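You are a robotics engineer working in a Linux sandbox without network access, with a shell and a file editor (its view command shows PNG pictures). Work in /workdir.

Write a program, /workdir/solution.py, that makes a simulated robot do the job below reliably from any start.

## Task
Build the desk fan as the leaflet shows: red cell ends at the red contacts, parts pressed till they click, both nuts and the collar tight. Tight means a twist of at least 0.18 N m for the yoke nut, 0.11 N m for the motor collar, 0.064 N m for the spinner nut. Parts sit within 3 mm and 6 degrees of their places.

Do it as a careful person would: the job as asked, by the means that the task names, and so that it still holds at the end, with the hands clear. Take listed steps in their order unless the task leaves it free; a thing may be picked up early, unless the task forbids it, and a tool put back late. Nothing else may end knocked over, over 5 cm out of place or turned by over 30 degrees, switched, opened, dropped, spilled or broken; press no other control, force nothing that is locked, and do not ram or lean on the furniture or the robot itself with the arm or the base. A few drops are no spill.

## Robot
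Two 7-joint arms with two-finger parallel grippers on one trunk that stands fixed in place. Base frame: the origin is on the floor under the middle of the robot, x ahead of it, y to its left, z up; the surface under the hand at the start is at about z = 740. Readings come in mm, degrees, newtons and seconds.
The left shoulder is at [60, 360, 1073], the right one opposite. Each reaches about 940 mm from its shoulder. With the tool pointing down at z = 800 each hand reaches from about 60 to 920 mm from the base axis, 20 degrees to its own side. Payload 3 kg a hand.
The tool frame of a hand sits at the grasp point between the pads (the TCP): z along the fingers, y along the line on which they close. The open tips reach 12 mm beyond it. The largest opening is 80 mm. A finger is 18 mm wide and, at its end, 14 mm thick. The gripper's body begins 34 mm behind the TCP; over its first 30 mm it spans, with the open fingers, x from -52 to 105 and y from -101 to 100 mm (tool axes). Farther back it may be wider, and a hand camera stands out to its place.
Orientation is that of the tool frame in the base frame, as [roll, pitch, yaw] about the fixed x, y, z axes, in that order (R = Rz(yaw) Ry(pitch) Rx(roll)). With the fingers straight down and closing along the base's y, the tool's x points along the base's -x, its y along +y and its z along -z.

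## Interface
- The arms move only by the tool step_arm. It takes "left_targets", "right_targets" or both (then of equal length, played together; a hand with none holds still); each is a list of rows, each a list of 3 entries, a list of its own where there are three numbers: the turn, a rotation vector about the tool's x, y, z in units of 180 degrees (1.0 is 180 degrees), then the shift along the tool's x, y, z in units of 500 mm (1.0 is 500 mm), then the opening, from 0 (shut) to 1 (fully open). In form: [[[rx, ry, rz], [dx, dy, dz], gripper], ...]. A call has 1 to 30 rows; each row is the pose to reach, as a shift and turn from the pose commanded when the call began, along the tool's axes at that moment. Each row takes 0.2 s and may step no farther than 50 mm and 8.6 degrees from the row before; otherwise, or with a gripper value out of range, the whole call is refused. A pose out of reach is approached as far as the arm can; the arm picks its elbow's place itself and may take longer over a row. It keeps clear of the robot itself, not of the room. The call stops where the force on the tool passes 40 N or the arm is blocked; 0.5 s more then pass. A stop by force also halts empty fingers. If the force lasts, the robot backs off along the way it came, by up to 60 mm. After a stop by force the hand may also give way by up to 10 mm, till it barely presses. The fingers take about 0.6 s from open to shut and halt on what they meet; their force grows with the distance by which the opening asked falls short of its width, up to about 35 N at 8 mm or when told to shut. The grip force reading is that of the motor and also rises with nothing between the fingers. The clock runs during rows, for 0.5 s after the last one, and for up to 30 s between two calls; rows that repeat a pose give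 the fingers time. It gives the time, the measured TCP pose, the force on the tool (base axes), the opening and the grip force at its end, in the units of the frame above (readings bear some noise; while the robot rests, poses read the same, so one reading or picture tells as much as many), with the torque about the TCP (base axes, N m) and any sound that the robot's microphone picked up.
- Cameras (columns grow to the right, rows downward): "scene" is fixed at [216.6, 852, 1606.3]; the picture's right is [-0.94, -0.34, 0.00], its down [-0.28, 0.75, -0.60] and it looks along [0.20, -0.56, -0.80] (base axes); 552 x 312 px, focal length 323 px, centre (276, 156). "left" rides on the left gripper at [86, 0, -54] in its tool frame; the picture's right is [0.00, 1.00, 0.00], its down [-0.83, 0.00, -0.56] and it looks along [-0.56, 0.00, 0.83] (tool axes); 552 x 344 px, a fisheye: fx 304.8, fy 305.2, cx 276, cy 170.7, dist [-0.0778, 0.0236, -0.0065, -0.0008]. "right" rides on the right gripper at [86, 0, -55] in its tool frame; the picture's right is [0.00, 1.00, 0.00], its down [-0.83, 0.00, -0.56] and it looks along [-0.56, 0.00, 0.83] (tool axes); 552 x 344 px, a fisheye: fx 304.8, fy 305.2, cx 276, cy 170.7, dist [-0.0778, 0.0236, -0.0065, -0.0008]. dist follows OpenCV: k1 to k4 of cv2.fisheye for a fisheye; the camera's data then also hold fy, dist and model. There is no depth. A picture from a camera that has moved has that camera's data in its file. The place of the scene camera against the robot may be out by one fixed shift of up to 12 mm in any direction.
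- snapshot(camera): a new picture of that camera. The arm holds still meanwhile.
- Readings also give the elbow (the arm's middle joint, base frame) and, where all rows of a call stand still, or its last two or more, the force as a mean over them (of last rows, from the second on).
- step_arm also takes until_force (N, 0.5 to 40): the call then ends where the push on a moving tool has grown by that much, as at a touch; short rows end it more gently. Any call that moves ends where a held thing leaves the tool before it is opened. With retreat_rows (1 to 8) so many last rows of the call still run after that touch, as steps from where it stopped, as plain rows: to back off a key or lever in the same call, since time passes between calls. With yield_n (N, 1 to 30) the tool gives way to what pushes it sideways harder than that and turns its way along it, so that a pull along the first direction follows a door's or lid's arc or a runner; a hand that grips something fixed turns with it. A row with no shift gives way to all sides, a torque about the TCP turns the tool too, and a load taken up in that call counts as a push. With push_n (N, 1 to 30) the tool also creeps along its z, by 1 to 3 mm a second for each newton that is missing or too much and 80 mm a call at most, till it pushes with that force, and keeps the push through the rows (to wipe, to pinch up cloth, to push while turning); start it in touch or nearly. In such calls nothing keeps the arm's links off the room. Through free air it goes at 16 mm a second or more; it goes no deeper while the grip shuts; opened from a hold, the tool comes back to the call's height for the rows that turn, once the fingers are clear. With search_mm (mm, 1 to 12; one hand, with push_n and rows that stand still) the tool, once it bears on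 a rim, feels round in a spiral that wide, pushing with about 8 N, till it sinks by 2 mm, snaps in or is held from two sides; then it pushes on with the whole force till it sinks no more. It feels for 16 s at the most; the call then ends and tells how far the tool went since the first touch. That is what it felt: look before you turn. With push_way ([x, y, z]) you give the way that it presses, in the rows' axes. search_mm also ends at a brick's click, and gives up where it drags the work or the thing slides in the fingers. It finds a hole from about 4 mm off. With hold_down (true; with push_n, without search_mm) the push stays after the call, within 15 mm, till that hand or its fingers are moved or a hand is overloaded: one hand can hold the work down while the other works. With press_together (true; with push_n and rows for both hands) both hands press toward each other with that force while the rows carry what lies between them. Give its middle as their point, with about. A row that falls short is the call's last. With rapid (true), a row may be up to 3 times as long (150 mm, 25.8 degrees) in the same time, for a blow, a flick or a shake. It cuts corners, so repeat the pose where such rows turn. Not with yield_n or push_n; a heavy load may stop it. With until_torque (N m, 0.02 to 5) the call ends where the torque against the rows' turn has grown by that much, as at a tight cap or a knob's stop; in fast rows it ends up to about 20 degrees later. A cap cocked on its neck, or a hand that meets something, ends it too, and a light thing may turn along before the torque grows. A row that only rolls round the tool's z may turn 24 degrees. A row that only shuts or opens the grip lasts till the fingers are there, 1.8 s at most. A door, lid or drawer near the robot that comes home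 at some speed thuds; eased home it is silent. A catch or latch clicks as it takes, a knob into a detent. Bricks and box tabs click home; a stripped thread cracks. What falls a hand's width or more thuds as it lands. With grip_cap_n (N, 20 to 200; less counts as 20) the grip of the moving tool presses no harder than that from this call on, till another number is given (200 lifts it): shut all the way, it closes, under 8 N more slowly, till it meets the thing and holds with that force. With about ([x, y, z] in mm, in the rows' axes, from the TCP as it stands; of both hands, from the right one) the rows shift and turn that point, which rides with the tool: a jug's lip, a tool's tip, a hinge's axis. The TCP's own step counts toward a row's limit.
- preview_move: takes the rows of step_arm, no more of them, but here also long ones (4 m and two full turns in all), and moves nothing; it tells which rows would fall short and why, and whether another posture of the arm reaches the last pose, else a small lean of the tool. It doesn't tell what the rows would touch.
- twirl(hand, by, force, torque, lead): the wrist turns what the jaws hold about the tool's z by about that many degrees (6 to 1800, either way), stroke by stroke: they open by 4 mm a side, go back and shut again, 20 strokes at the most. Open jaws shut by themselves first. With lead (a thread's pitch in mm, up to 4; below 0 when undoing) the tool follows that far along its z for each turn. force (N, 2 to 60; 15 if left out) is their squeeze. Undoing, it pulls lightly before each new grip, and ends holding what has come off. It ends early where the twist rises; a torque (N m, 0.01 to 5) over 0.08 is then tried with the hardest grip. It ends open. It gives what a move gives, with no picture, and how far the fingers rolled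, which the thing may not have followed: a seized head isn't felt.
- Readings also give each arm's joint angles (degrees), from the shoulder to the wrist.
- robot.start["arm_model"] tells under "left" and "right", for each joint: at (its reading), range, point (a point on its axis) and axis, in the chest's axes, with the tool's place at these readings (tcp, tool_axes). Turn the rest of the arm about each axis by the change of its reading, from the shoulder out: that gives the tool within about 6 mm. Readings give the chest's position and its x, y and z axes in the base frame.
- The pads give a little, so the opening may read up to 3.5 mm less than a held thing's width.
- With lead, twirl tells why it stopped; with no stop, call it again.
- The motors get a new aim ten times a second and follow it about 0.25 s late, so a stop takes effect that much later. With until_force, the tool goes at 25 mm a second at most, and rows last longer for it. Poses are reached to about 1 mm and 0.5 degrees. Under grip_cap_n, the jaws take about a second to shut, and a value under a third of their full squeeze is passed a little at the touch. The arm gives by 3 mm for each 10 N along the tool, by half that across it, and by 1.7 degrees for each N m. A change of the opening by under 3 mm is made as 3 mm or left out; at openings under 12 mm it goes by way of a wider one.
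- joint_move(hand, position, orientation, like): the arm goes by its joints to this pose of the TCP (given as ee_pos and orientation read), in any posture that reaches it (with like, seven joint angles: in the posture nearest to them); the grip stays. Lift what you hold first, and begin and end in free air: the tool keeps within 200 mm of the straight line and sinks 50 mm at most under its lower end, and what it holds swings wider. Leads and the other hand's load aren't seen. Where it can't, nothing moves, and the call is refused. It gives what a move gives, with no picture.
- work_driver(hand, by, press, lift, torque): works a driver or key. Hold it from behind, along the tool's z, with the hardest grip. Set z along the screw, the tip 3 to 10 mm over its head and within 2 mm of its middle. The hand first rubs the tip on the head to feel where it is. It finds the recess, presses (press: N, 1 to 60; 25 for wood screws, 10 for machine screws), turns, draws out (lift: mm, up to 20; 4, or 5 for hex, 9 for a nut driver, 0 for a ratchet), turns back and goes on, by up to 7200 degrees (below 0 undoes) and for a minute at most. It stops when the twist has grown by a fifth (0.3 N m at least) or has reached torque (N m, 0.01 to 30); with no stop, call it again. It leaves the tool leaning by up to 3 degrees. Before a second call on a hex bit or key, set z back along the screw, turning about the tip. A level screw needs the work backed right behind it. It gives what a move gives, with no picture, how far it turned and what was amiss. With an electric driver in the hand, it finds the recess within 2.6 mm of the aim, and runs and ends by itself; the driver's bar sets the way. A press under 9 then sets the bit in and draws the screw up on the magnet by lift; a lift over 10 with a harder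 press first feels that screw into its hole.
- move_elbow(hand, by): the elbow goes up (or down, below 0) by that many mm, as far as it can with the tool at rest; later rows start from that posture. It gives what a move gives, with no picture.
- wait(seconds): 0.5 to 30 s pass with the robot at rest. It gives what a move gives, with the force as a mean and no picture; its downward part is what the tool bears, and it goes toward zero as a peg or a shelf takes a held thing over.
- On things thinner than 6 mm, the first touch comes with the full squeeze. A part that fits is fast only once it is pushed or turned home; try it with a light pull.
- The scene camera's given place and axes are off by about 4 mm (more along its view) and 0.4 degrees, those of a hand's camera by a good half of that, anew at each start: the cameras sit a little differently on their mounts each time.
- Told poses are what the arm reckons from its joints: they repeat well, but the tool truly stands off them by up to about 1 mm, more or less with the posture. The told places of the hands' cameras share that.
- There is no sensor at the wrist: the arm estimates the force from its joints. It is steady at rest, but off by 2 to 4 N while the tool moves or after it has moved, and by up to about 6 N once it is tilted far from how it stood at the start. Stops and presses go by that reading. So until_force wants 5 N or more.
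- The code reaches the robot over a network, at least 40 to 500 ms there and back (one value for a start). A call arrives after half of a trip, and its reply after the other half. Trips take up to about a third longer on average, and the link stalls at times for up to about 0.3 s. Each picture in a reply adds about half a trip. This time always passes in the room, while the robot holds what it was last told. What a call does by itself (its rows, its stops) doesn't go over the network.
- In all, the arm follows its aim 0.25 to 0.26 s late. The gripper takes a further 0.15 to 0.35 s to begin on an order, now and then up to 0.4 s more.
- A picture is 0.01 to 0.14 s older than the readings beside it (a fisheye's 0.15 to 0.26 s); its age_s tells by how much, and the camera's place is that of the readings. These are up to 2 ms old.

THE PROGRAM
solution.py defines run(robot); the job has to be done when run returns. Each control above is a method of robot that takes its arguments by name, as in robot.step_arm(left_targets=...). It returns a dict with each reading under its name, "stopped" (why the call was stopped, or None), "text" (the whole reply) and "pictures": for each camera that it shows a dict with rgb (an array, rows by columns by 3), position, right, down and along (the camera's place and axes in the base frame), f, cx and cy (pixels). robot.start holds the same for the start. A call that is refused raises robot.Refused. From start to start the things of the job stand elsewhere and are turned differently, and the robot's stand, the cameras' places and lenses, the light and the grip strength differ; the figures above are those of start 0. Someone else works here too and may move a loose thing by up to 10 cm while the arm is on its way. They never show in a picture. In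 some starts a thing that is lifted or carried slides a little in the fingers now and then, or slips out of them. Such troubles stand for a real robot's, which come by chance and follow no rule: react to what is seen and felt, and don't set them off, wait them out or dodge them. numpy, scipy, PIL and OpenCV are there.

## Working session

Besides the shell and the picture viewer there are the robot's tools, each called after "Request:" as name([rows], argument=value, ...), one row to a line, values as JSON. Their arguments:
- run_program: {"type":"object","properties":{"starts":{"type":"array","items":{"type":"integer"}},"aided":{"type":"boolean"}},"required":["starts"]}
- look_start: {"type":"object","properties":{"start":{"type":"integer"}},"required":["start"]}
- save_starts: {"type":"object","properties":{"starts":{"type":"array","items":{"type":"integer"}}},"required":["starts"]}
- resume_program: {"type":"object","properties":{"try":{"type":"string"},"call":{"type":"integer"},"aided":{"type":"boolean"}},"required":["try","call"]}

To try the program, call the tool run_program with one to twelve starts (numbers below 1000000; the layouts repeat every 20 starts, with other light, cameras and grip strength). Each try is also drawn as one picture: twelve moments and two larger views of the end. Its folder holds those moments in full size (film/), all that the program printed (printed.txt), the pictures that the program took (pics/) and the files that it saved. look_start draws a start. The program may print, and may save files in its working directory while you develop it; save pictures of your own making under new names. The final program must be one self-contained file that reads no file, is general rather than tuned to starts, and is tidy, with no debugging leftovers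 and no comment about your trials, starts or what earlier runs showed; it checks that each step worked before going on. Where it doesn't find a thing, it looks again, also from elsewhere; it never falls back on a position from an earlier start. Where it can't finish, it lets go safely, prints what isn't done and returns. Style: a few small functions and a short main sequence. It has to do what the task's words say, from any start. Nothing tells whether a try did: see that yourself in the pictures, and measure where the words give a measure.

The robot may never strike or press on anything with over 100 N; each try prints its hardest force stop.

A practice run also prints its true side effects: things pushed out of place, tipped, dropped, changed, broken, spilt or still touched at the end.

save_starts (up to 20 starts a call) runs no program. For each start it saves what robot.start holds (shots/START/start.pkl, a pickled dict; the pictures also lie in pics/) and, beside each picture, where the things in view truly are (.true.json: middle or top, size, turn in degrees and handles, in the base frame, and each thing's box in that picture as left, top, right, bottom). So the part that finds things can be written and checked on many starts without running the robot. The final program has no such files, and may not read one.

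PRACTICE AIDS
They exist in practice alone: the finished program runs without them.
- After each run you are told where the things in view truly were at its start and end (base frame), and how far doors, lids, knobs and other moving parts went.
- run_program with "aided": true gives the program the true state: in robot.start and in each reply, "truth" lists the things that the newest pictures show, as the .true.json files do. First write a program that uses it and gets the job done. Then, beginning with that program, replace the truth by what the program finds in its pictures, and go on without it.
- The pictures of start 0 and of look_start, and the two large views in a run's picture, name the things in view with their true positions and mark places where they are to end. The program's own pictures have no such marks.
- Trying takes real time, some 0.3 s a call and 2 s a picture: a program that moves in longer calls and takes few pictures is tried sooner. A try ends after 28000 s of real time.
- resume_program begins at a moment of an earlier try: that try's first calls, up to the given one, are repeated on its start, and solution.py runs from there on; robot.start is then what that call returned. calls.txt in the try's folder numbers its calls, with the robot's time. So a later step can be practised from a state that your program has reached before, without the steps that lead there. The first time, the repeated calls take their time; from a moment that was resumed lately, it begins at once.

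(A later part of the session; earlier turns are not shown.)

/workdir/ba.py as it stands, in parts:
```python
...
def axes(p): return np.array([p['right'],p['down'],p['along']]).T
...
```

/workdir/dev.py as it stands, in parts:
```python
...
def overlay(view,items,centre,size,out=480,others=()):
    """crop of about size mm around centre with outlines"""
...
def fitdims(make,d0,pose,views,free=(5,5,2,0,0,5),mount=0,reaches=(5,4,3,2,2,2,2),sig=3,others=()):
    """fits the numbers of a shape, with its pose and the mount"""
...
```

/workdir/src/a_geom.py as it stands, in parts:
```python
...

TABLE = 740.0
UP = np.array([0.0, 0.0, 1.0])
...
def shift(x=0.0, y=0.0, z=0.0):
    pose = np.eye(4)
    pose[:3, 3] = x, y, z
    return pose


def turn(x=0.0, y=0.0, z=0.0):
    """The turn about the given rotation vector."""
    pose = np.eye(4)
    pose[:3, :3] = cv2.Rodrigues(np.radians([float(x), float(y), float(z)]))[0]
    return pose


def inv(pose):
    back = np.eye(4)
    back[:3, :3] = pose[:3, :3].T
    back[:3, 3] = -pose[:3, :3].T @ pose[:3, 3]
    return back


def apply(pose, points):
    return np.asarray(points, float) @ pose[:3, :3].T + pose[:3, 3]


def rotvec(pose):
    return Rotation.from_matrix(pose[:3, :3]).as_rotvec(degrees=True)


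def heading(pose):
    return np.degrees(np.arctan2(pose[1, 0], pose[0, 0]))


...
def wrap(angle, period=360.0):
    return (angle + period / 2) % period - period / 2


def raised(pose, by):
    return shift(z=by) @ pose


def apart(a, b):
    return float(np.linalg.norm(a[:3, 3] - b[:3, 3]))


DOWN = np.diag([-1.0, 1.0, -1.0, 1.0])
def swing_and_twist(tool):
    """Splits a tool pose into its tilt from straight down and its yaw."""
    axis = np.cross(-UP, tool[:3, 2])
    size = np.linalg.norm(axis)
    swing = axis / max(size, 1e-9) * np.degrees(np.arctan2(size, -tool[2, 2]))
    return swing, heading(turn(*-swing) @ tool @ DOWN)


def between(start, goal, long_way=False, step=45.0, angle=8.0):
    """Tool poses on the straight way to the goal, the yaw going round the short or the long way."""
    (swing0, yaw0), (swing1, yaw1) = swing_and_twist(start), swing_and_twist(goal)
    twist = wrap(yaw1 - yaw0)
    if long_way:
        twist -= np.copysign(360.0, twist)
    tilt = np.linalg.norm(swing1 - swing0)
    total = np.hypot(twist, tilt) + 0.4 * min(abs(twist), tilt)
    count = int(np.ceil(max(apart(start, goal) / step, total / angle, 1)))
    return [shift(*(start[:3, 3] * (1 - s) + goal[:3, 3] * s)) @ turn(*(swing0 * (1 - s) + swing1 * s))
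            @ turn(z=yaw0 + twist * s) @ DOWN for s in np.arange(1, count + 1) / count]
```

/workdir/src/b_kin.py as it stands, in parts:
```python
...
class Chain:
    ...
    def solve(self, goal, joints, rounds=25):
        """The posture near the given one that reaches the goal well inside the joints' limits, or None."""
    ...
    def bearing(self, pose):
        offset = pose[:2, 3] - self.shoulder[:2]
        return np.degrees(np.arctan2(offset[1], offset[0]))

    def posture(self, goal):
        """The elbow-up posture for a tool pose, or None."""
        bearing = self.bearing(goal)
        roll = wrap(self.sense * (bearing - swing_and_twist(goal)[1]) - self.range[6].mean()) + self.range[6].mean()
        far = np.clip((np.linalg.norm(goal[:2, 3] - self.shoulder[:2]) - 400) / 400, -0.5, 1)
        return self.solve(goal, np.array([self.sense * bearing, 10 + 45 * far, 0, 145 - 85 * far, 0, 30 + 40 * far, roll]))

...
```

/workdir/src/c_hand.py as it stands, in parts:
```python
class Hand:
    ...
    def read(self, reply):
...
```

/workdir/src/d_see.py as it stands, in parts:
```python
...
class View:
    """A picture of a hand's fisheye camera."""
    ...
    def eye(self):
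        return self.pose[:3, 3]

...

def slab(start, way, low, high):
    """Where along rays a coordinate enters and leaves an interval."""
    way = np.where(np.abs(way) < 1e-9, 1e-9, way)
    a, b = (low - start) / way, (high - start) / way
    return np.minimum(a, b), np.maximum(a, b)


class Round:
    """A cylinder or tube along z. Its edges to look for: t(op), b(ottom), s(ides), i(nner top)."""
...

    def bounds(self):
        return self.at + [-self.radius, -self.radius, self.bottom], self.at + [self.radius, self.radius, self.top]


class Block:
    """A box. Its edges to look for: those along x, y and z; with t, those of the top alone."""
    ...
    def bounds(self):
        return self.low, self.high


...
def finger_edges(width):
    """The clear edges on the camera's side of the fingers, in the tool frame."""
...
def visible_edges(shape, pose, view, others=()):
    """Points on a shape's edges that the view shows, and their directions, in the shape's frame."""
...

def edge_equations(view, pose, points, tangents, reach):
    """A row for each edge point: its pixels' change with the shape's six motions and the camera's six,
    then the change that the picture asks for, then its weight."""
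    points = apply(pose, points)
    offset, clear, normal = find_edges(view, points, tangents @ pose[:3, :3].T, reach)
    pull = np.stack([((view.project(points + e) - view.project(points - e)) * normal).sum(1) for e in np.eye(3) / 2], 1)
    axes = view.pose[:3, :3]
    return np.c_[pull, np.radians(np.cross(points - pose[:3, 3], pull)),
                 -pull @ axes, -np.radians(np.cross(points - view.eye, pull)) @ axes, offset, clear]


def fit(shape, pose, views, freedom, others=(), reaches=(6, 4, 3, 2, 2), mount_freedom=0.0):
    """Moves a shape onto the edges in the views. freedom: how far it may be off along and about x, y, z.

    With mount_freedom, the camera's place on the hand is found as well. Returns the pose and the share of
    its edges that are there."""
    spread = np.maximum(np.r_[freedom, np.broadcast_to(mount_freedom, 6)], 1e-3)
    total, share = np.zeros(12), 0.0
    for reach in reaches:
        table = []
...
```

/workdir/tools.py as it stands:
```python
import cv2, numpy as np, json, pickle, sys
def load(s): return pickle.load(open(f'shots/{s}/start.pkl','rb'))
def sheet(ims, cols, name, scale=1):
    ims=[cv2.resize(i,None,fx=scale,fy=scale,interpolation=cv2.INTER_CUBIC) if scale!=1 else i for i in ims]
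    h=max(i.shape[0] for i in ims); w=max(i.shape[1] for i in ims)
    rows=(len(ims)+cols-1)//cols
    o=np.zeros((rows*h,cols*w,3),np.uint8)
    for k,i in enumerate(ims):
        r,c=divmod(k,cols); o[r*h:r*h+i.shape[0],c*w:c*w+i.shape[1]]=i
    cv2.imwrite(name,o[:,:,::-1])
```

View /workdir/v/a.png

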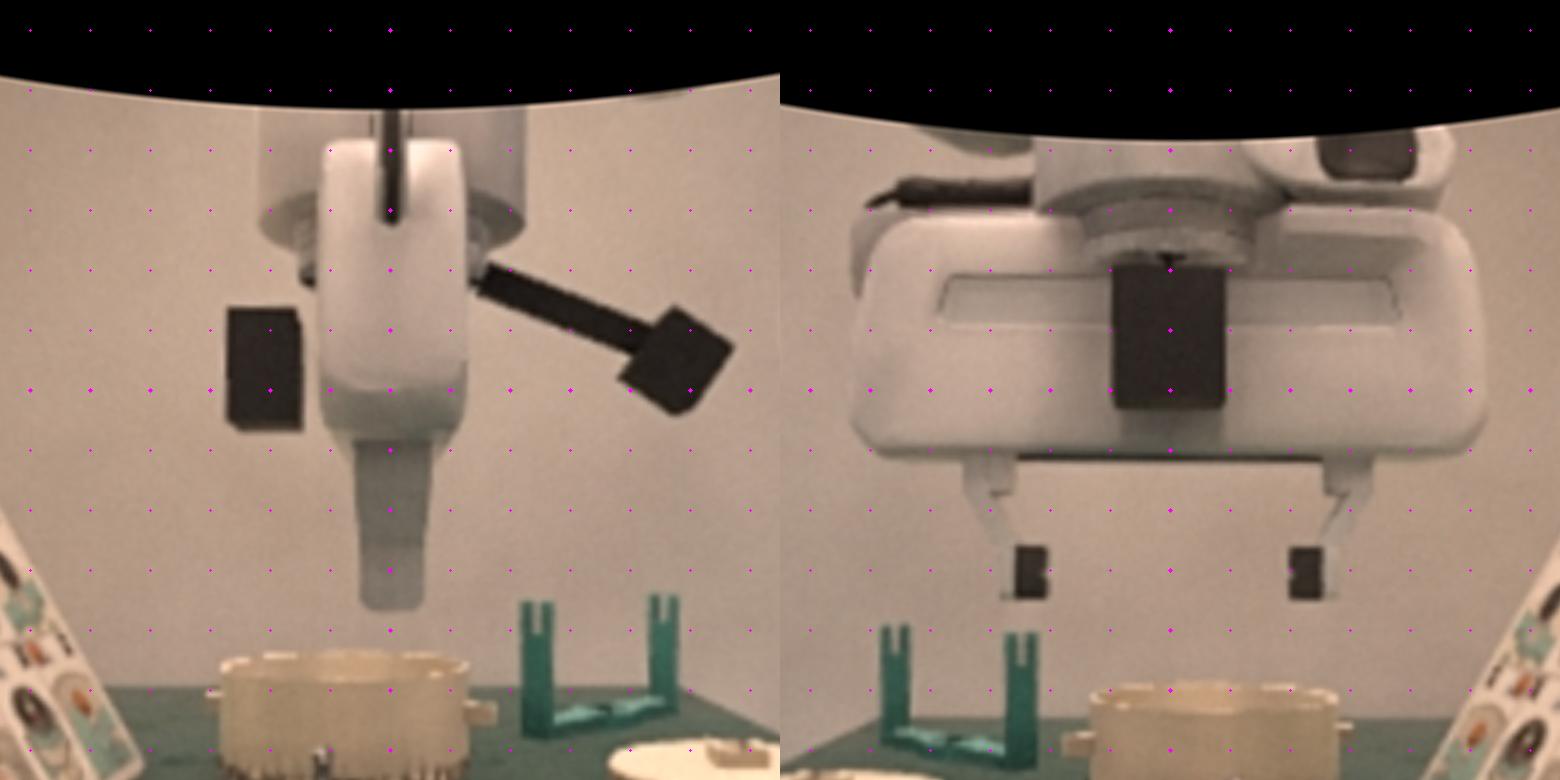

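```bash
cd /workdir && cat m1.py | head -30; cat > m3.py <<'EOF'
from dev import *
p3=pickle.load(open('parts3.pkl','rb'));p6,t6=pickle.load(open('data/d6.pkl','rb'));p10,t10=pickle.load(open('data/d10.pkl','rb'));p17,t17=pickle.load(open('data/d17.pkl','rb'))
def fingercal(pics):
    V=[View(p,np.eye(4)) for p in pics]
    fit([Round(1,0,1,'t')],shift(0,0,5000),V,(0,)*6,mount_freedom=(2.5,2.5,2.5,.1,.1,.1),reaches=(12,8,6,4,3,2,2))
    M=inv(V[0].told)@V[0].pose;return M
for s,p in ((3,p3),(6,p6),(10,p10),(17,p17)):
    for side in('left','right'):
        pics=[q for v in p.values() for q in v if q['side']==side]
        Ms=[fingercal(pics[k::4][:3]) for k in range(3)]
        print(s,side,*[M[:3,3] for M in Ms],end=' ')
        if side=='left':
            M=pickle.load(open(f'data/me_left{s}.pkl','rb'));print('ref',M[:3,3],rotvec(M),'at fingers',apply(M,[0,45,95])-[0,45,95])
        else: print();pickle.dump(Ms[0],open(f'data/me_right{s}.pkl','wb'))
EOF
python3 m3.py
```

```text
from dev import *
def mk(r,h0,h,r2,b2,h2,zf,pr,ph,sr,cx,cw,ry,gy,ch):
    S=[Round(r,h0,h,'tb',bore=b2),Round(r2,h,h2,'i',bore=b2),Round(64,0,zf,''),Round(pr,zf,ph,'tbs'),Round(sr,ph,58,'s')]
    for s in(-1,1):
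        S+=[Block((s*cx-cw,s*cx+cw),(ry-.7,ry+.7),(zf,ch)),Block((s*cx-cw,s*cx+cw),(gy-.7,gy+.7),(zf,ch))]
    return S
d0=[68.2,3.8,10.9,65,62.4,13.8,4.4,8.85,37,3.9,35,6,38.3,-30.2,18.5]
for s,P in ((10,shift(461,177,740)@turn(z=-106)),(6,shift(507,186,740)@turn(z=4)),(17,shift(506,95,740)@turn(z=145)),(3,shift(504,164,740)@turn(z=8))):
    pics,tr=pickle.load(open(f'data/d{s}.pkl','rb')) if s!=3 else (pickle.load(open('parts3.pkl','rb')),0)
    V=[View(p,np.eye(4)) for p in pics['foot']][(2 if s==17 else 0):]
    d,P=fitdims(mk,d0,P,V,free=(5,5,1,0,0,3),mount=[3,3,3,.4,.4,.4],reaches=(10,8,6,4,3,2),sig=0)
    d,P=fitdims(mk,d0,P,V,free=(5,5,1,0,0,3),mount=[3,3,3,.4,.4,.4],reaches=(3,2,2,2),sig=1)
    ME=inv(V[0].told)@V[0].pose;print(ME[:3,3],rotvec(ME));pickle.dump(ME,open(f'data/me_left{s}.pkl','wb'))
    M0=np.mean([inv(p['tool'])@View(p,ME).told for k in pics for p in pics[k] if p['side']=='left'],0);print('M0',M0[:3,3])
    FINGER[:]=[8.1,13,8.6];x=np.array([2.,0,0])
    for it in range(6):
        R=[];O=[]
        for v in V:
            T=v.told@inv(M0)
            Pn,Tn=finger_edges(v.width);e=edge_equations(v,T@shift(*x[:3]),Pn,Tn,3 if it>1 else 5)
            pull=e[:,:3]@T[:3,:3];k=np.arange(96)//16%3;sd=np.sign(Pn[:,1])
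            R.append(np.c_[pull[:,:2],(k==1)*sd*pull[:,1],pull[:,2]]*e[:,13:]);O.append(e[:,12]*e[:,13])
        R=np.vstack(R);O=np.concatenate(O);w=1/(1+(O/(2 if it<2 else .5))**2);st=np.linalg.lstsq(R*w[:,None],O*w,rcond=None)[0]
        x[:2]+=st[:2];FINGER[1]+=st[2];FINGER[2]+=st[3]
    print('finger shift',x[:2],np.array(FINGER),np.median(abs(O)))
    for p in pics.get('noise',[]):
        v=View(p,ME);Q=fit(mk(*d),P,[v],(3,3,3,0,0,3))[0];T=v.told@inv(M0)
        print('aim-read',(p['tool']-p['aim'])[:3,3],'cam',(T-p['aim'])[:3,3],'foot',(Q-P)[:3,3],rotvec(inv(p['aim'])@p['tool']),rotvec(inv(p['aim'])@T))
3 left [-0.88 -1.24  1.51] [-0.45 -1.07  1.72] [-0.93 -1.26  1.93] ref [-0.77 -1.68  1.63] [-0.14  0.08  0.25] at fingers [-0.84 -1.44  1.52]
3 right [ 0.09 -1.03  3.28] [ 0.43 -1.51  3.09] [ 0.25 -1.2   2.88] 
6 left [-0.23 -0.11  1.99] [-0.35  0.08  1.93] [-0.27 -0.13  1.85] ref [-0.46  0.68  1.92] [ 0.28  0.14 -0.18] at fingers [-0.09  0.22  2.14]
6 right [ 0.02 -1.66  7.51] [ 0.05 -1.48  7.83] [0.24 1.34 2.44] 
10 left [ 1.68 -0.96 -3.91] [ 1.32 -1.06 -3.43] [ 1.5  -1.29 -3.2 ] ref [ 1.66 -2.03 -2.69] [-0.33 -0.03  0.24] at fingers [ 1.42 -1.49 -2.95]
10 right [-0.24 -2.5  -0.91] [-0.19 -2.55 -1.14] [ 0.02 -2.17 -0.66] 
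17 left [-0.17  1.35 -2.79] [-0.1   1.49 -2.84] [-0.24  1.54 -2.65] ref [-1.31  2.14 -3.5 ] [ 0.16  0.49 -0.25] at fingers [-0.3   1.87 -3.38]
17 right [-1.28  0.62  1.83] [-1.17  0.77  1.73] [-1.19  0.37  1.6 ] 
```

```bash
cd /workdir && cat > m3.py <<'EOF'
from dev import *
p3=pickle.load(open('parts3.pkl','rb'));p6,t6=pickle.load(open('data/d6.pkl','rb'));p10,t10=pickle.load(open('data/d10.pkl','rb'));p17,t17=pickle.load(open('data/d17.pkl','rb'))
ME=lambda s,n:pickle.load(open(f'data/me_{s}{n}.pkl','rb'))
ims=[]
def do(mk,d,Ps,pics,M,size,show,c=(0,0,10),free=(5,5,0.3,0,0,3),mount=0,**k):
    V=[View(p,M) for p in pics]
    P=max((fit(mk(*d),P,V,free,reaches=(10,8,5,3,2)) for P in Ps),key=lambda a:a[1])[0]
    d,P=fitdims(mk,d,P,V,free=free,sig=0,reaches=(5,3),mount=mount);d,P=fitdims(mk,d,P,V,free=free,mount=mount,reaches=(3,3,2,2,2),**k)
    print('   ',rotvec(inv(turn(z=heading(P)))@P))
    ims.extend(overlay(V[i],[(mk(*d),P)],apply(P,c),size,400) for i in show);return d,P
def board(l,w,t,sx,sw,sh,sr,st,px,pw,ph,pr,pt):
    return [Block((-l,l),(-w,w),(0,t)),Block((-sx-sw,-sx+sw),(-sw,sw),(t,sh)),Round(sr,sh,st,'ts',at=(-sx,0)),Block((px-pw,px+pw),(-pw,pw),(t,ph)),Round(pr,ph,pt,'ts',at=(px,0))]
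bd=[27,8,1.6,19,6,12,1.75,27,19,6,12,2.7,27]
def lying(c,mid,tilt,step=15,both=True): return [shift(*c)@turn(z=y)@turn(x=s*tilt)@shift(0,0,-mid) for y in range(0,360,step) for s in ((1,-1) if both else (1,))]
mt=(.5,.5,.5,.3,.3,.3)
for p,n,c in ((p3['board'],3,(266,-133,746)),(p10['control board'],10,(301,136,746)),(p17['control board'],17,(390,134,746))):
    do(board,bd,lying(c,13.5,101),p,ME('right',n),70,[0,2] if n==3 else [1],free=(5,5,.5,0,0,3),mount=mt,sig=1)
mot=lambda r,h,b0,b1,br,bh,sr,sh:[Round(r,0,h),Round(r+.01,b0,b1,'tb'),Round(br,h,bh,'ts'),Round(sr,bh,sh,'ts')]
for p,n,c in ((p10['fan motor'],10,(394,-205,756.4)),(p17['fan motor'],17,(393,-248,756.4))):
    do(mot,[16,30,10,22,5,37,2.5,65],lying(c,32.5,90,both=False),p,ME('right',n),90,[0,1],c=(0,0,32),mount=mt,sig=2)
q=pickle.load(open('runs/005_start3/parts.pkl','rb'))
cap=lambda l,w,h,l2,w2,h2:[Block((-l,l),(-w,w),(0,h)),Block((-l2,l2),(-w2,w2),(h,h2))]
do(cap,[15.5,7,14,15,6.5,22],lying((505,-119,747.4),11,90,both=False),[dict(q['cap2',t],tool=np.eye(4),width=80) for t in(34,0)]+p3['cap'][:2],ME('right',3),50,[0,1],sig=1)
cov=lambda r,h,hr,hx,hy,b,bh,br:[Round(r,0,h,'tb'),Round(hr,h-1,h+.01,'t',at=(hx,hy)),Round(hr,h-1,h+.01,'t',at=(-hx,hy)),Block((-b,b),(-b,b),(h,bh)),Round(br,h,bh+.01,'t')]
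t=[a for a in t17 if a['name']=='foot cover'][-1]
do(cov,[68,20,4,19,-44,13.5,29,10],[shift(*t['centre'][:2],740.4)@turn(z=t['yaw'])],p17['foot cover'],ME('left',17),150,[0,-1],sig=2)
def yoke(L,l,w,h,f,hole,top,slot,sz,uw):
    S=[Block((-f,f),(hole,f),(0,h)),Block((-f,f),(-f,-hole),(0,h))]
    for s in(-1,1): S+=[Block((s*hole,s*f),(-hole,hole),(0,h),'y'),Block((s*f,s*l),(-w,w),(0,h),'x'),Block((s*l,s*L),(-uw,uw),(0,sz)),Block((s*l,s*L),(slot,uw),(sz,top)),Block((s*l,s*L),(-uw,-slot),(sz,top))]
    return S
do(yoke,[86,78,12,9,21,14.2,98,5.5,77,12],[shift(458,582,740.4)@turn(z=153.5)],p3['yoke'],ME('left',3),190,[0,1,3,4],(0,0,45),free=(5,5,.01,0,0,3),sig=2)
sheet(ims,4,'v/a.png')
EOF
python3 m3.py
```

```text
dims [27.    8.    1.6  19.    6.   12.    1.75 27.   19.    6.   12.    2.7  27.  ] pose [ 277.81 -126.81  747.13] -60.06 med 0.477 share 0.67 mount [ 0.15 -0.17 -0.72 -0.16 -0.1  -0.04]
dims [26.82  7.9   1.56 18.75  5.79 11.5   0.77 27.25 19.2   5.82 11.53  2.09 26.3 ] pose [ 277.59 -126.8   747.87] -60.01 med 0.275 share 0.83 mount [ 0.12  0.01 -0.07  0.01 -0.01 -0.01]
    [101.   0.  -0.]
dims [27.    8.    1.6  19.    6.   12.    1.75 27.   19.    6.   12.    2.7  27.  ] pose [314.19 140.26 747.66] -72.99 med 0.405 share 0.73 mount [-0.1   0.49 -1.1   0.15  0.14  0.08]
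dims [26.88  7.76  1.78 19.08  5.89 11.87  0.83 27.09 18.81  5.85 11.78  2.27 26.52] pose [314.21 140.21 748.28] -73.02 med 0.285 share 0.8 mount [ 0.01  0.26 -0.03 -0.   -0.02 -0.03]
    [101.   0.  -0.]
dims [27.    8.    1.6  19.    6.   12.    1.75 27.   19.    6.   12.    2.7  27.  ] pose [401.81 127.36 747.38] -119.88 med 0.505 share 0.72 mount [ 0.07 -0.19 -0.74 -0.03  0.04  0.08]
dims [26.94  7.74  1.71 19.11  5.79 11.69  0.91 27.37 18.98  5.77 11.68  2.56 26.4 ] pose [401.75 127.31 747.79] -119.99 med 0.266 share 0.81 mount [ 0.01 -0.17 -0.03 -0.11  0.    0.07]
    [101.   0.  -0.]
dims [16.  30.  10.  22.   5.  37.   2.5 65. ] pose [ 418.97 -226.15  755.6 ] -130.41 med 0.523 share 0.58 mount [ 0.08  0.42 -0.72  0.12  0.09 -0.01]
dims [15.92 29.11 10.16 22.11  4.86 37.26  2.32 65.38] pose [ 419.09 -226.21  755.67] -130.42 med 0.426 share 0.6 mount [ 0.04  0.27 -0.01  0.11 -0.   -0.05]
    [90. -0.  0.]
dims [16.  30.  10.  22.   5.  37.   2.5 65. ] pose [ 424.03 -256.26  755.81] -105.51 med 0.517 share 0.56 mount [ 0.14  0.01 -0.47 -0.09 -0.02 -0.08]
dims [16.03 27.24  8.73 20.69  4.62 35.26  2.36 63.85] pose [ 422.77 -255.77  756.09] -105.28 med 0.3 share 0.67 mount [ 0.23 -0.11 -0.12 -0.1  -0.06 -0.15]
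    [90. -0.  0.]Traceback (most recent call last):
  File "/workdir/m3.py", line 23, in <module>
    do(cap,[15.5,7,14,15,6.5,22],lying((505,-119,747.4),11,90,both=False),[dict(q['cap2',t],tool=np.eye(4),width=80) for t in(34,0)]+p3['cap'][:2],ME('right',3),50,[0,1],sig=1)
    ~~^^^^^^^^^^^^^^^^^^^^^^^^^^^^^^^^^^^^^^^^^^^^^^^^^^^^^^^^^^^^^^^^^^^^^^^^^^^^^^^^^^^^^^^^^^^^^^^^^^^^^^^^^^^^^^^^^^^^^^^^^^^^^^^^^^^^^^^^^^^^^^^^^^^^^^^^^^^^^^^^^^^^^^^^^^
  File "/workdir/m3.py", line 8, in do
    d,P=fitdims(mk,d,P,V,free=free,sig=0,reaches=(5,3),mount=mount);d,P=fitdims(mk,d,P,V,free=free,mount=mount,reaches=(3,3,2,2,2),**k)
        ~~~~~~~^^^^^^^^^^^^^^^^^^^^^^^^^^^^^^^^^^^^^^^^^^^^^^^^^^^^
  File "/workdir/dev.py", line 44, in fitdims
    P=apply(pose,P[seen]);o,c,nm=find_edges(v,P,T[seen]@pose[:3,:3].T,reach)
                                 ~~~~~~~~~~^^^^^^^^^^^^^^^^^^^^^^^^^^^^^^^^^
  File "<string>", line 388, in find_edges
  File "<string>", line 388, in <genexpr>
  File "<string>", line 269, in colours
cv2.error: OpenCV(4.12.0) /io/opencv/modules/imgproc/src/imgwarp.cpp:1703: error: (-215:Assertion failed) !_map1.empty() in function 'remap'
```

View /workdir/v/a.png

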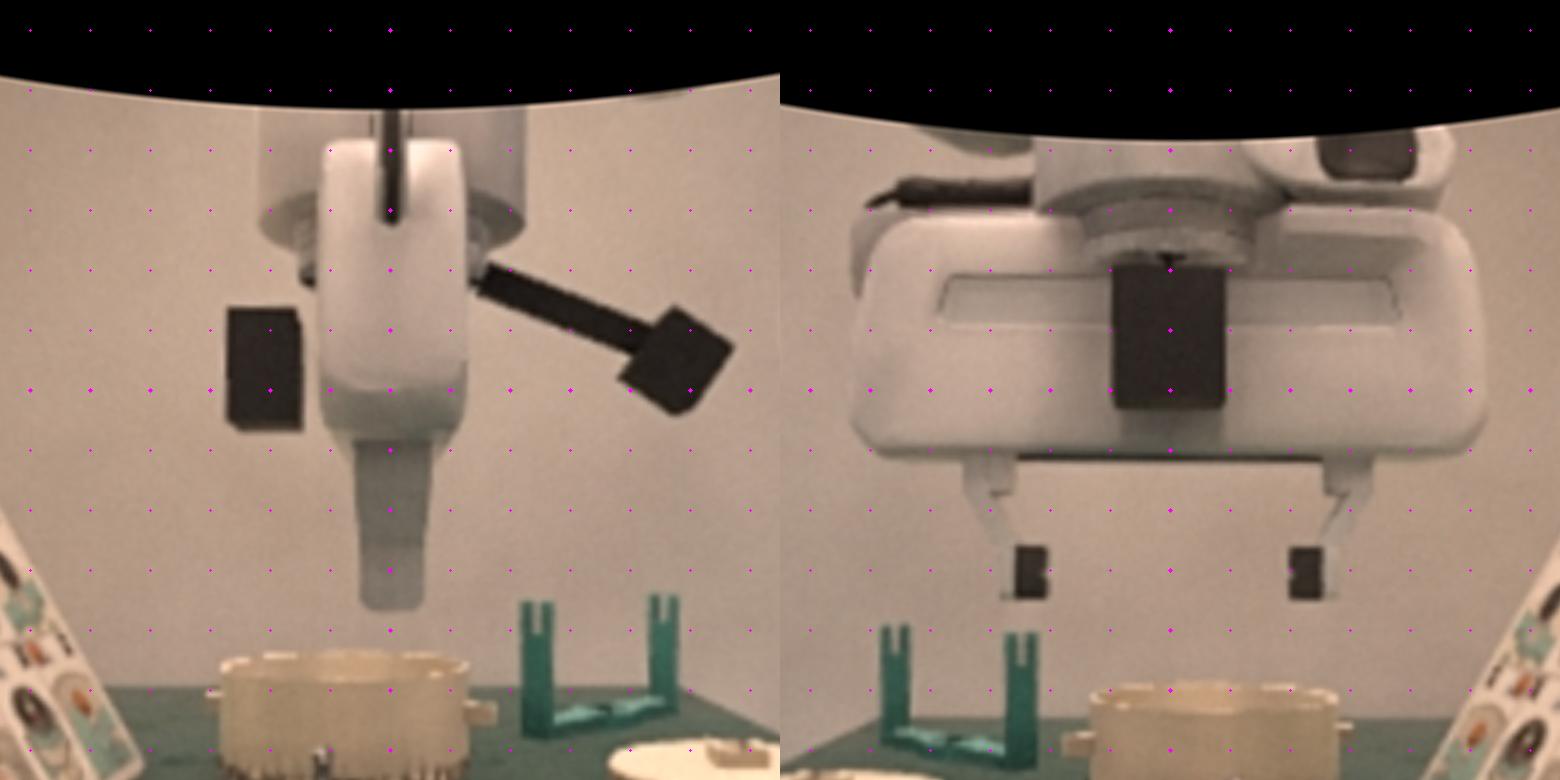

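```bash
cd /workdir && sed -i "s/+p3\['cap'\]\[:2\]/+[p3['cap'][i] for i in (0,2,4)]/" m3.py && python3 m3.py | tail -9
```

```text
dims [15.5  7.  14.  15.   6.5 22. ] pose [ 510.38 -109.76  746.84] -31.16 med 0.4 share 0.81 mount 
dims [15.42  7.37 14.13 14.93  6.74 22.35] pose [ 510.42 -109.64  746.68] -31.14 med 0.309 share 0.81 mount 
    [90.  0. -0.]
dims [ 68.   20.    4.   19.  -44.   13.5  29.   10. ] pose [355.97 311.33 736.27] -97.12 med 0.453 share 0.73 mount 
dims [ 68.35  18.99   4.03  19.18 -44.44  13.26  31.85   9.78] pose [356.02 311.22 736.34] -97.23 med 0.279 share 0.88 mount 
    [-0.  0.  0.]
dims [86.  78.  12.   9.  21.  14.2 98.   5.5 77.  12. ] pose [457.11 581.69 740.4 ] 154.17 med 0.63 share 0.61 mount 
dims [86.1  77.95 12.29 11.2  21.19 14.17 95.81  5.43 73.23 12.06] pose [457.09 581.74 740.4 ] 154.14 med 0.236 share 0.74 mount 
    [-0. -0. -0.]
```

View /workdir/v/a.png

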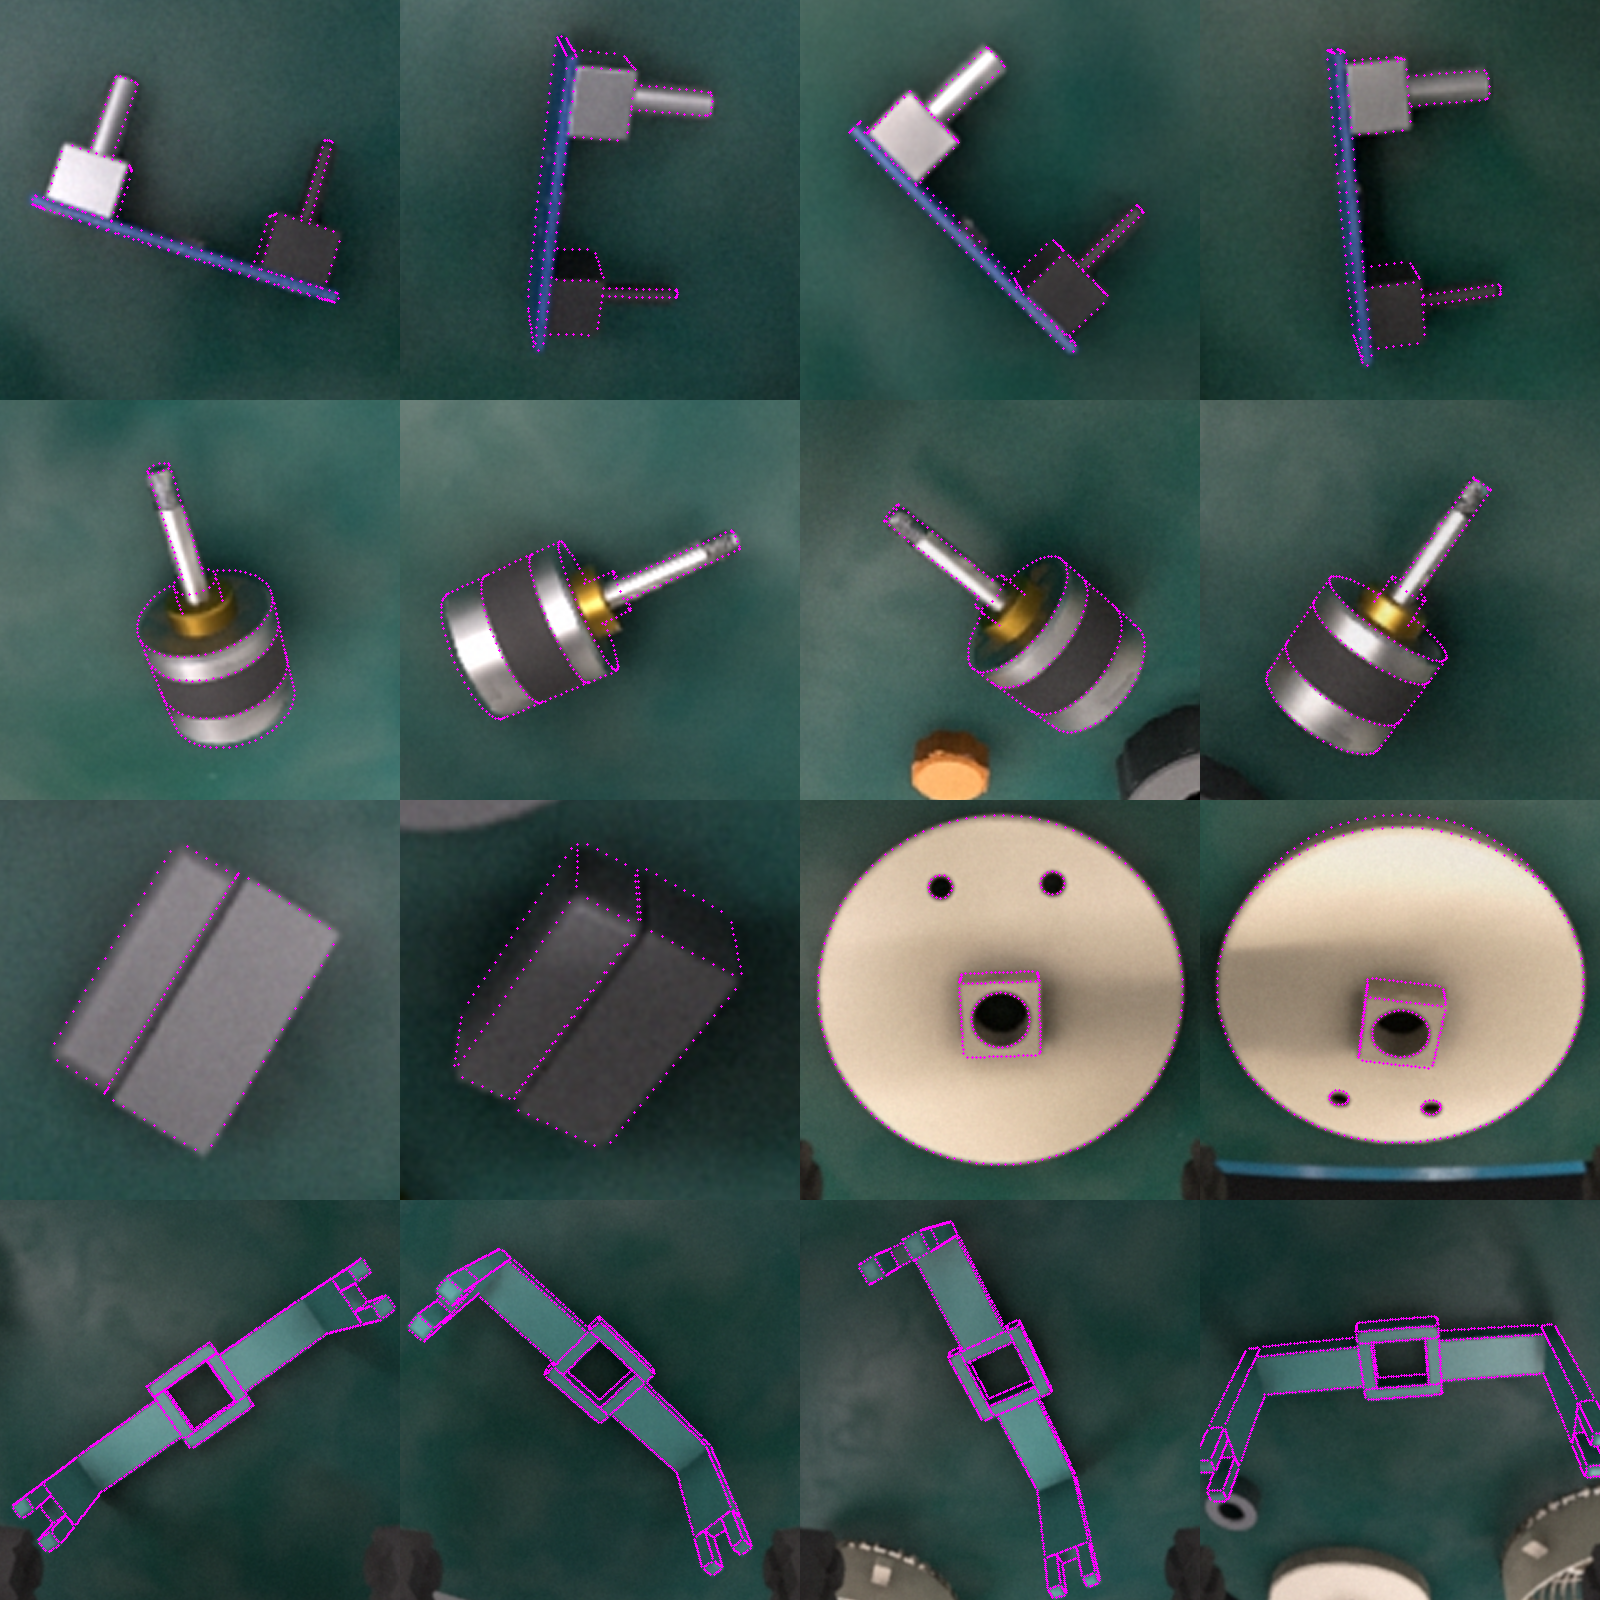

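```bash
cd /workdir
python3 - <<'EOF'
import re
s=open('/workdir/src/d_see.py').read()
s=s.replace('''    def bounds(self):
        return self.at + [-self.radius, -self.radius, self.bottom], self.at + [self.radius, self.radius, self.top]
''','''    def distance(self, points):
        out = np.linalg.norm((points - self.at)[:, :2], axis=1)
        radial = np.maximum(out - self.radius, self.bore - out if self.bore else -np.inf)
        return np.maximum(radial, np.maximum(self.bottom - points[:, 2], points[:, 2] - self.top))

    def surface(self, step):
        rings = [(r, z) for r in spaced(self.bore, self.radius, step) for z in spaced(self.bottom, self.top, step)
                 if r in (self.bore, self.radius) or z in (self.bottom, self.top)]
        return self.at + [(r * np.cos(a), r * np.sin(a), z) for r, z in rings for a in spaced(0, 2 * np.pi, step / max(r, 1.5 * step))]
''')
s=s.replace('''    def bounds(self):
        return self.low, self.high
''','''    def distance(self, points):
        return np.maximum(self.low - points, points - self.high).max(1)

    def surface(self, step):
        grid = np.stack(np.meshgrid(*(spaced(a, b, step) for a, b in zip(self.low, self.high))), -1).reshape(-1, 3)
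        return grid[self.distance(grid) > -1e-6]
''')
s=s.replace('''def slab(start''','''def spaced(low, high, step):
    return np.linspace(low, high, int(np.ceil((high - low) / step)) + 1)


def slab(start''')
s=s.replace('''def edge_equations(view, pose, points, tangents, reach):
    """A row for each edge point: its pixels' change with the shape's six motions and the camera's six,
    then the change that the picture asks for, then its weight."""''','''def edge_equations(view, pose, points, tangents, reach, pivot):
    """A row for each edge point: its pixels' change with the pivot's six motions and the camera's six,
    then the change that the picture asks for, then its weight."""''')
s=s.replace('''    axes = view.pose[:3, :3]
    return np.c_[pull, np.radians(np.cross(points - pose[:3, 3], pull)),
                 -pull @ axes, -np.radians(np.cross(points - view.eye, pull)) @ axes, offset, clear]
''','''    moved, seen_from = (np.c_[pull @ frame[:3, :3], np.radians(np.cross(points - frame[:3, 3], pull)) @ frame[:3, :3]]
                        for frame in (pivot, view.pose))
    return np.c_[moved, -seen_from, offset, clear]
''')
i=s.index('def fit(')
s=s[:i]+'''def fit(items, views, freedom, others=(), pivot=None, reaches=(6, 4, 3, 2, 2), mount_freedom=0.0):
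    """Moves shapes, given with their poses, as one body onto the edges in the views.

    freedom: how far it may be off along and about the pivot's axes. With mount_freedom, the camera's place
    on the hand is found as well. Returns the motion and the share of the edges that are there."""
    pivot = shift(*items[0][1][:3, 3]) if pivot is None else pivot
    spread = np.maximum(np.r_[freedom, np.broadcast_to(mount_freedom, 6)], 1e-3)
    motion, total, share = np.eye(4), np.zeros(12), 0.0
    edges = [(view, pose, *visible_edges(shape, pose, view, [*items[:k], *items[k + 1:], *others]))
             for view in views for k, (shape, pose) in enumerate(items)]
    for reach in reaches:
        table = [edge_equations(view, motion @ pose, points, tangents, reach, motion @ pivot)
                 for view, pose, points, tangents in edges if len(points)]
        for view in views if np.any(mount_freedom) else ():
            table.append(edge_equations(view, view.tool, *finger_edges(view.width), reach, pivot) * (np.arange(14) >= 6))
        if not table:
            break
        table = np.vstack(table)
        rows, offsets, weights, step = table[:, :12], table[:, 12], table[:, 13], np.zeros(12)
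        for scale in (reach, reach / 2, reach / 4, reach / 4):
            trust = weights / (1 + ((offsets - rows @ step) / scale) ** 2) ** 2
            step = np.linalg.solve(rows.T @ (rows * trust[:, None]) + np.diag(spread ** -2.0),
                                   rows.T @ (trust * offsets) - total / spread ** 2)
        total += step
        share = np.mean((np.abs(offsets - rows @ step) < 1.0) * np.minimum(1, 3 * weights))
        motion = motion @ pivot @ shift(*step[:3]) @ turn(*step[3:6]) @ inv(pivot)
        for view in views if np.any(mount_freedom) else ():
            view.pose = view.pose @ shift(*step[6:9]) @ turn(*step[9:])
    return motion, share
'''
open('/workdir/src/d_see.py','w').write(s)

s=open('/workdir/src/a_geom.py').read()
i=s.index('def between(')
s=s[:i]+'''def between(start, goal, step=45.0):
    """Poses on the straight way to the goal."""
    change = rotvec(inv(start) @ goal)
    count = int(np.ceil(max(apart(start, goal) / step, np.linalg.norm(change) / 8, 1)))
    return [shift(*(goal[:3, 3] - start[:3, 3]) * s) @ start @ turn(*change * s) for s in np.arange(1, count + 1) / count]
'''
s=s.replace("TABLE = 740.0","TABLE = 740.4")
open('/workdir/src/a_geom.py','w').write(s)

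s=open('/workdir/src/b_kin.py').read()
s=s.replace('''    def posture(self, goal):''','''    def arc(self, start, goal, long_way):
        """Tool poses that lead round the shoulder to the goal, the wrist rolling the short or the long way."""
        def polar(pose):
            local = turn(z=-self.bearing(pose)) @ shift(*-self.shoulder) @ pose
            swing, yaw = swing_and_twist(local)
            return np.r_[self.bearing(pose), local[:3, 3], swing, yaw]

        def pose_at(p):
            return shift(*self.shoulder) @ turn(z=p[0]) @ shift(*p[1:4]) @ turn(*p[4:7]) @ turn(z=p[7]) @ DOWN

        first, change = polar(start), polar(goal) - polar(start)
        change[7] = wrap(change[7]) - long_way * np.copysign(360.0, wrap(change[7]))
        samples = [pose_at(first + s * change) for s in np.linspace(0, 1, 9)]
        count = int(8 * max(max(apart(a, b) / 46, np.linalg.norm(rotvec(inv(a) @ b)) / 8.2) for a, b in zip(samples, samples[1:]))) + 1
        return [pose_at(first + change * (k + 1) / count) for k in range(count)]

    def posture(self, goal):''')
open('/workdir/src/b_kin.py','w').write(s)
EOF
cat > src/e_parts.py <<'EOF'


# ---------------------------------------------------------------- the parts (mm, z = 0 where they stand)

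ANY_YAW, ALONG_Y, ALONG_X = tuple(range(0, 360, 15)), (0, 180), (90, 270)
SIDES = (-1, 1)


class Part:
    """A part, and what the leaflet says about it.

    onto, seat: the part that takes it, and its pose in that part's frame. entry: how far above its seat it
    begins to engage. grips: point, width and tool yaws. spins: the turns about z that make no difference."""

    def __init__(self, name, shape, onto=None, seat=np.eye(4), entry=0.0, grips=(), spins=ANY_YAW, press=0.0, twist=0.0):
        self.name, self.shape, self.onto, self.seat, self.entry = name, shape, onto, seat, entry
        self.grips, self.spins, self.press, self.twist = grips, spins, press, twist
        self.cloud = np.vstack([solid.surface(3.5) for solid in shape])
        self.pose, self.mounted = None, False

    @property
    def item(self):
        return self.shape, self.pose

    @property
    def home(self):
        return self.onto.pose @ self.seat

    def rested(self, pose):
        """The same pose, but just touching the table."""
        return raised(pose, TABLE - apply(pose, self.cloud)[:, 2].min())


def make_parts():
    """The foot, then the other parts in the leaflet's order."""
    foot = Part("foot", [
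        Round(68.1, 3.9, 10.8, "tb", 62.4), Round(65, 10.8, 13.8, "i", 62.4), Round(64, 0, 4.2, ""),
        Round(8.85, 4.2, 37), Round(3.9, 37, 58, "s"),
        *(Block((29 * s, 41.1 * s), (y - 0.7, y + 0.7), (4.2, 18.7)) for s in SIDES for y in (38.2, -30.3))], spins=(0,))
    board = Part("board", [
        Block((-27, 27), (-7.9, 7.9), (0, 1.6)), *(Block((13.1 * s, 24.9 * s), (-5.9, 5.9), (1.6, 11.7)) for s in SIDES),
        Round(1.2, 11.7, 27.2, "s", at=(-19, 0)), Round(2.4, 11.7, 26.5, "ts", at=(19, 0))],
        foot, shift(0, -44.2, 8.7), 6, [((0, 0, 18.5), 50, ALONG_X)], (0,), press=15)
    cells = [Part("cell", [Round(9.2, -32.4, 21.5), Round(9.2, 21.5, 32.4)],
                  foot, shift(35 * s, 4, 13.4) @ turn(x=-90), 12, [((0, -8, 0), 18.4, ALONG_X)], (0,), press=15) for s in SIDES]
    weight = Part("weight", [Round(18.4, 0, 19.8, "tbsi", 9.7)], foot, shift(z=4.2), 54, [((0, 0, 24), 36.8, ANY_YAW)])
    cover = Part("cover", [
        Round(68.2, 0, 15.3, "tb"), Block((-13.3, 13.3), (-13.3, 13.3), (15.3, 28.4)), Round(9.8, 15.3, 28.41, "t"),
        *(Round(4.1, 14, 15.31, "t", at=(19.1 * s, -44.3)) for s in SIDES)],
        foot, shift(z=10.8), 34, [((0, 0, 30), 26.6, ALONG_X + ALONG_Y)], (0,), press=20)
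    button = Part("button", [Round(6.5, 0, 10, "ts")], board, shift(-19, 0, 20), 8, [((0, 0, 14), 13, ANY_YAW)], press=12)
    knob = Part("knob", [Round(10.4, 0, 12.5, "ts")], board, shift(19, 0, 19), 8, [((0, 0, 15), 21, ANY_YAW)], press=12)
    yoke = Part("yoke", [solid for s in SIDES for solid in (
        Block((-21.2, 21.2), (14.2 * s, 21.2 * s), (0, 11.2)), Block((14.2 * s, 21.2 * s), (-14.2, 14.2), (0, 11.2), "y"),
        Block((21.2 * s, 78 * s), (-12.2, 12.2), (0, 11.2), "x"), Block((78 * s, 86 * s), (-12.1, 12.1), (0, 73.5)),
        *(Block((78 * s, 86 * s), (5.45 * t, 12.1 * t), (73.5, 96.5)) for t in SIDES))],
        cover, shift(z=15.3), 14, [((82 * s, 0, 68), 24.2, ALONG_Y) for s in SIDES], (0, 180))
    nut = Part("yoke nut", [Round(19.7, 0, 17.8, "tb")], cover, shift(z=28.4), 16, [((0, 0, 18), 40, ANY_YAW)], twist=0.18)
    drum = Part("drum", [
        Round(70.1, 14.8, 69, "tbi", 67.7), Round(20.6, 0, 21.5, "ti", 16.65), Round(62, 0, 10, ""),
        *(Block((70.1 * s, 86.3 * s), (-5.2, 5.2), (38.8, 49.2)) for s in SIDES)],
        yoke, shift(z=34.7), 24, [((0, 69 * s, 62), 2.5, ALONG_Y) for s in SIDES], (0, 180))
    caps = [Part("cap", [Block((-15.4, 15.4), (-7.2, 7.2), (0, 14)), Block((-14.9, 14.9), (-6.7, 6.7), (14, 22.3))],
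                 yoke, shift(82 * s, 0, 84) @ turn(z=90), 14, [((0, 0, 18), 31, ALONG_X)], (0, 180), press=20) for s in SIDES]
    motor = Part("motor", [Round(16, 0, 28), Round(16.01, 9.3, 21.3, "tb"), Round(7, 28, 34, "ts"), Round(2.4, 34, 65, "s")],
                 drum, shift(z=3), 19, [((0, 0, 34), 32, ANY_YAW)])
    collar = Part("collar", [Round(25.1, 0, 21, "tbi", 9.2)], drum, shift(z=13), 9, [((0, 0, 25), 51, ANY_YAW)], twist=0.11)
    rotor = Part("rotor", [Round(16.65, 0, 24, "ti", 3.1), Round(60, 2, 15, "", 16.65)],
                 motor, shift(z=34), 31, [((0, 0, 29), 33.3, ANY_YAW)])
    spinner = Part("spinner nut", [Round(11, 0, 12, "ts")], motor, shift(z=58), 7, [((0, 0, 14.5), 23, ANY_YAW)], twist=0.064)
    guard = Part("guard", [Round(68, 0, 12.4, "ti", 62.6), Round(62.6, 0, 12, ""), Round(20.8, 12, 23.4, "ti", 13.3)],
                 drum, shift(z=63), 6, [((0, 0, 27), 41.6, ANY_YAW)], press=20)
    badge = Part("badge", [Round(12.6, 0, 8.5, "ts"), Round(11, 8.5, 10, "t")], guard, shift(z=18), 6, [((0, 0, 17.5), 25, ANY_YAW)], press=15)
    return [foot, board, *cells, weight, cover, button, knob, yoke, nut, drum, *caps, motor, collar, rotor, spinner, guard, badge]


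HAND_BODY = [Block((-20, 20), (-102, 102), (-100, -34.5), ""), Block((-46, 46), (-46, 46), (-170, -100), ""),
             Block((-55, -27), (-20, 20), (-100, -43.5), ""), Block((20, 100), (-20, 20), (-102, -66), ""),
             Block((72, 99), (-20, 20), (-66, -47), ""), Block((72, 109), (-20, 20), (-85, -56), "")]


def hand_shape(opening):
    inner = opening / 2
    return HAND_BODY + [Block((-x, x), (s * inner, s * (inner + y)), z, "") for s in SIDES for x, y, z in (
        (9, 14.5, (2, 12)), (10, 19, (-10, 2)), (11, 27, (-35, -10)))]
EOF
```

```text
(no output)
```

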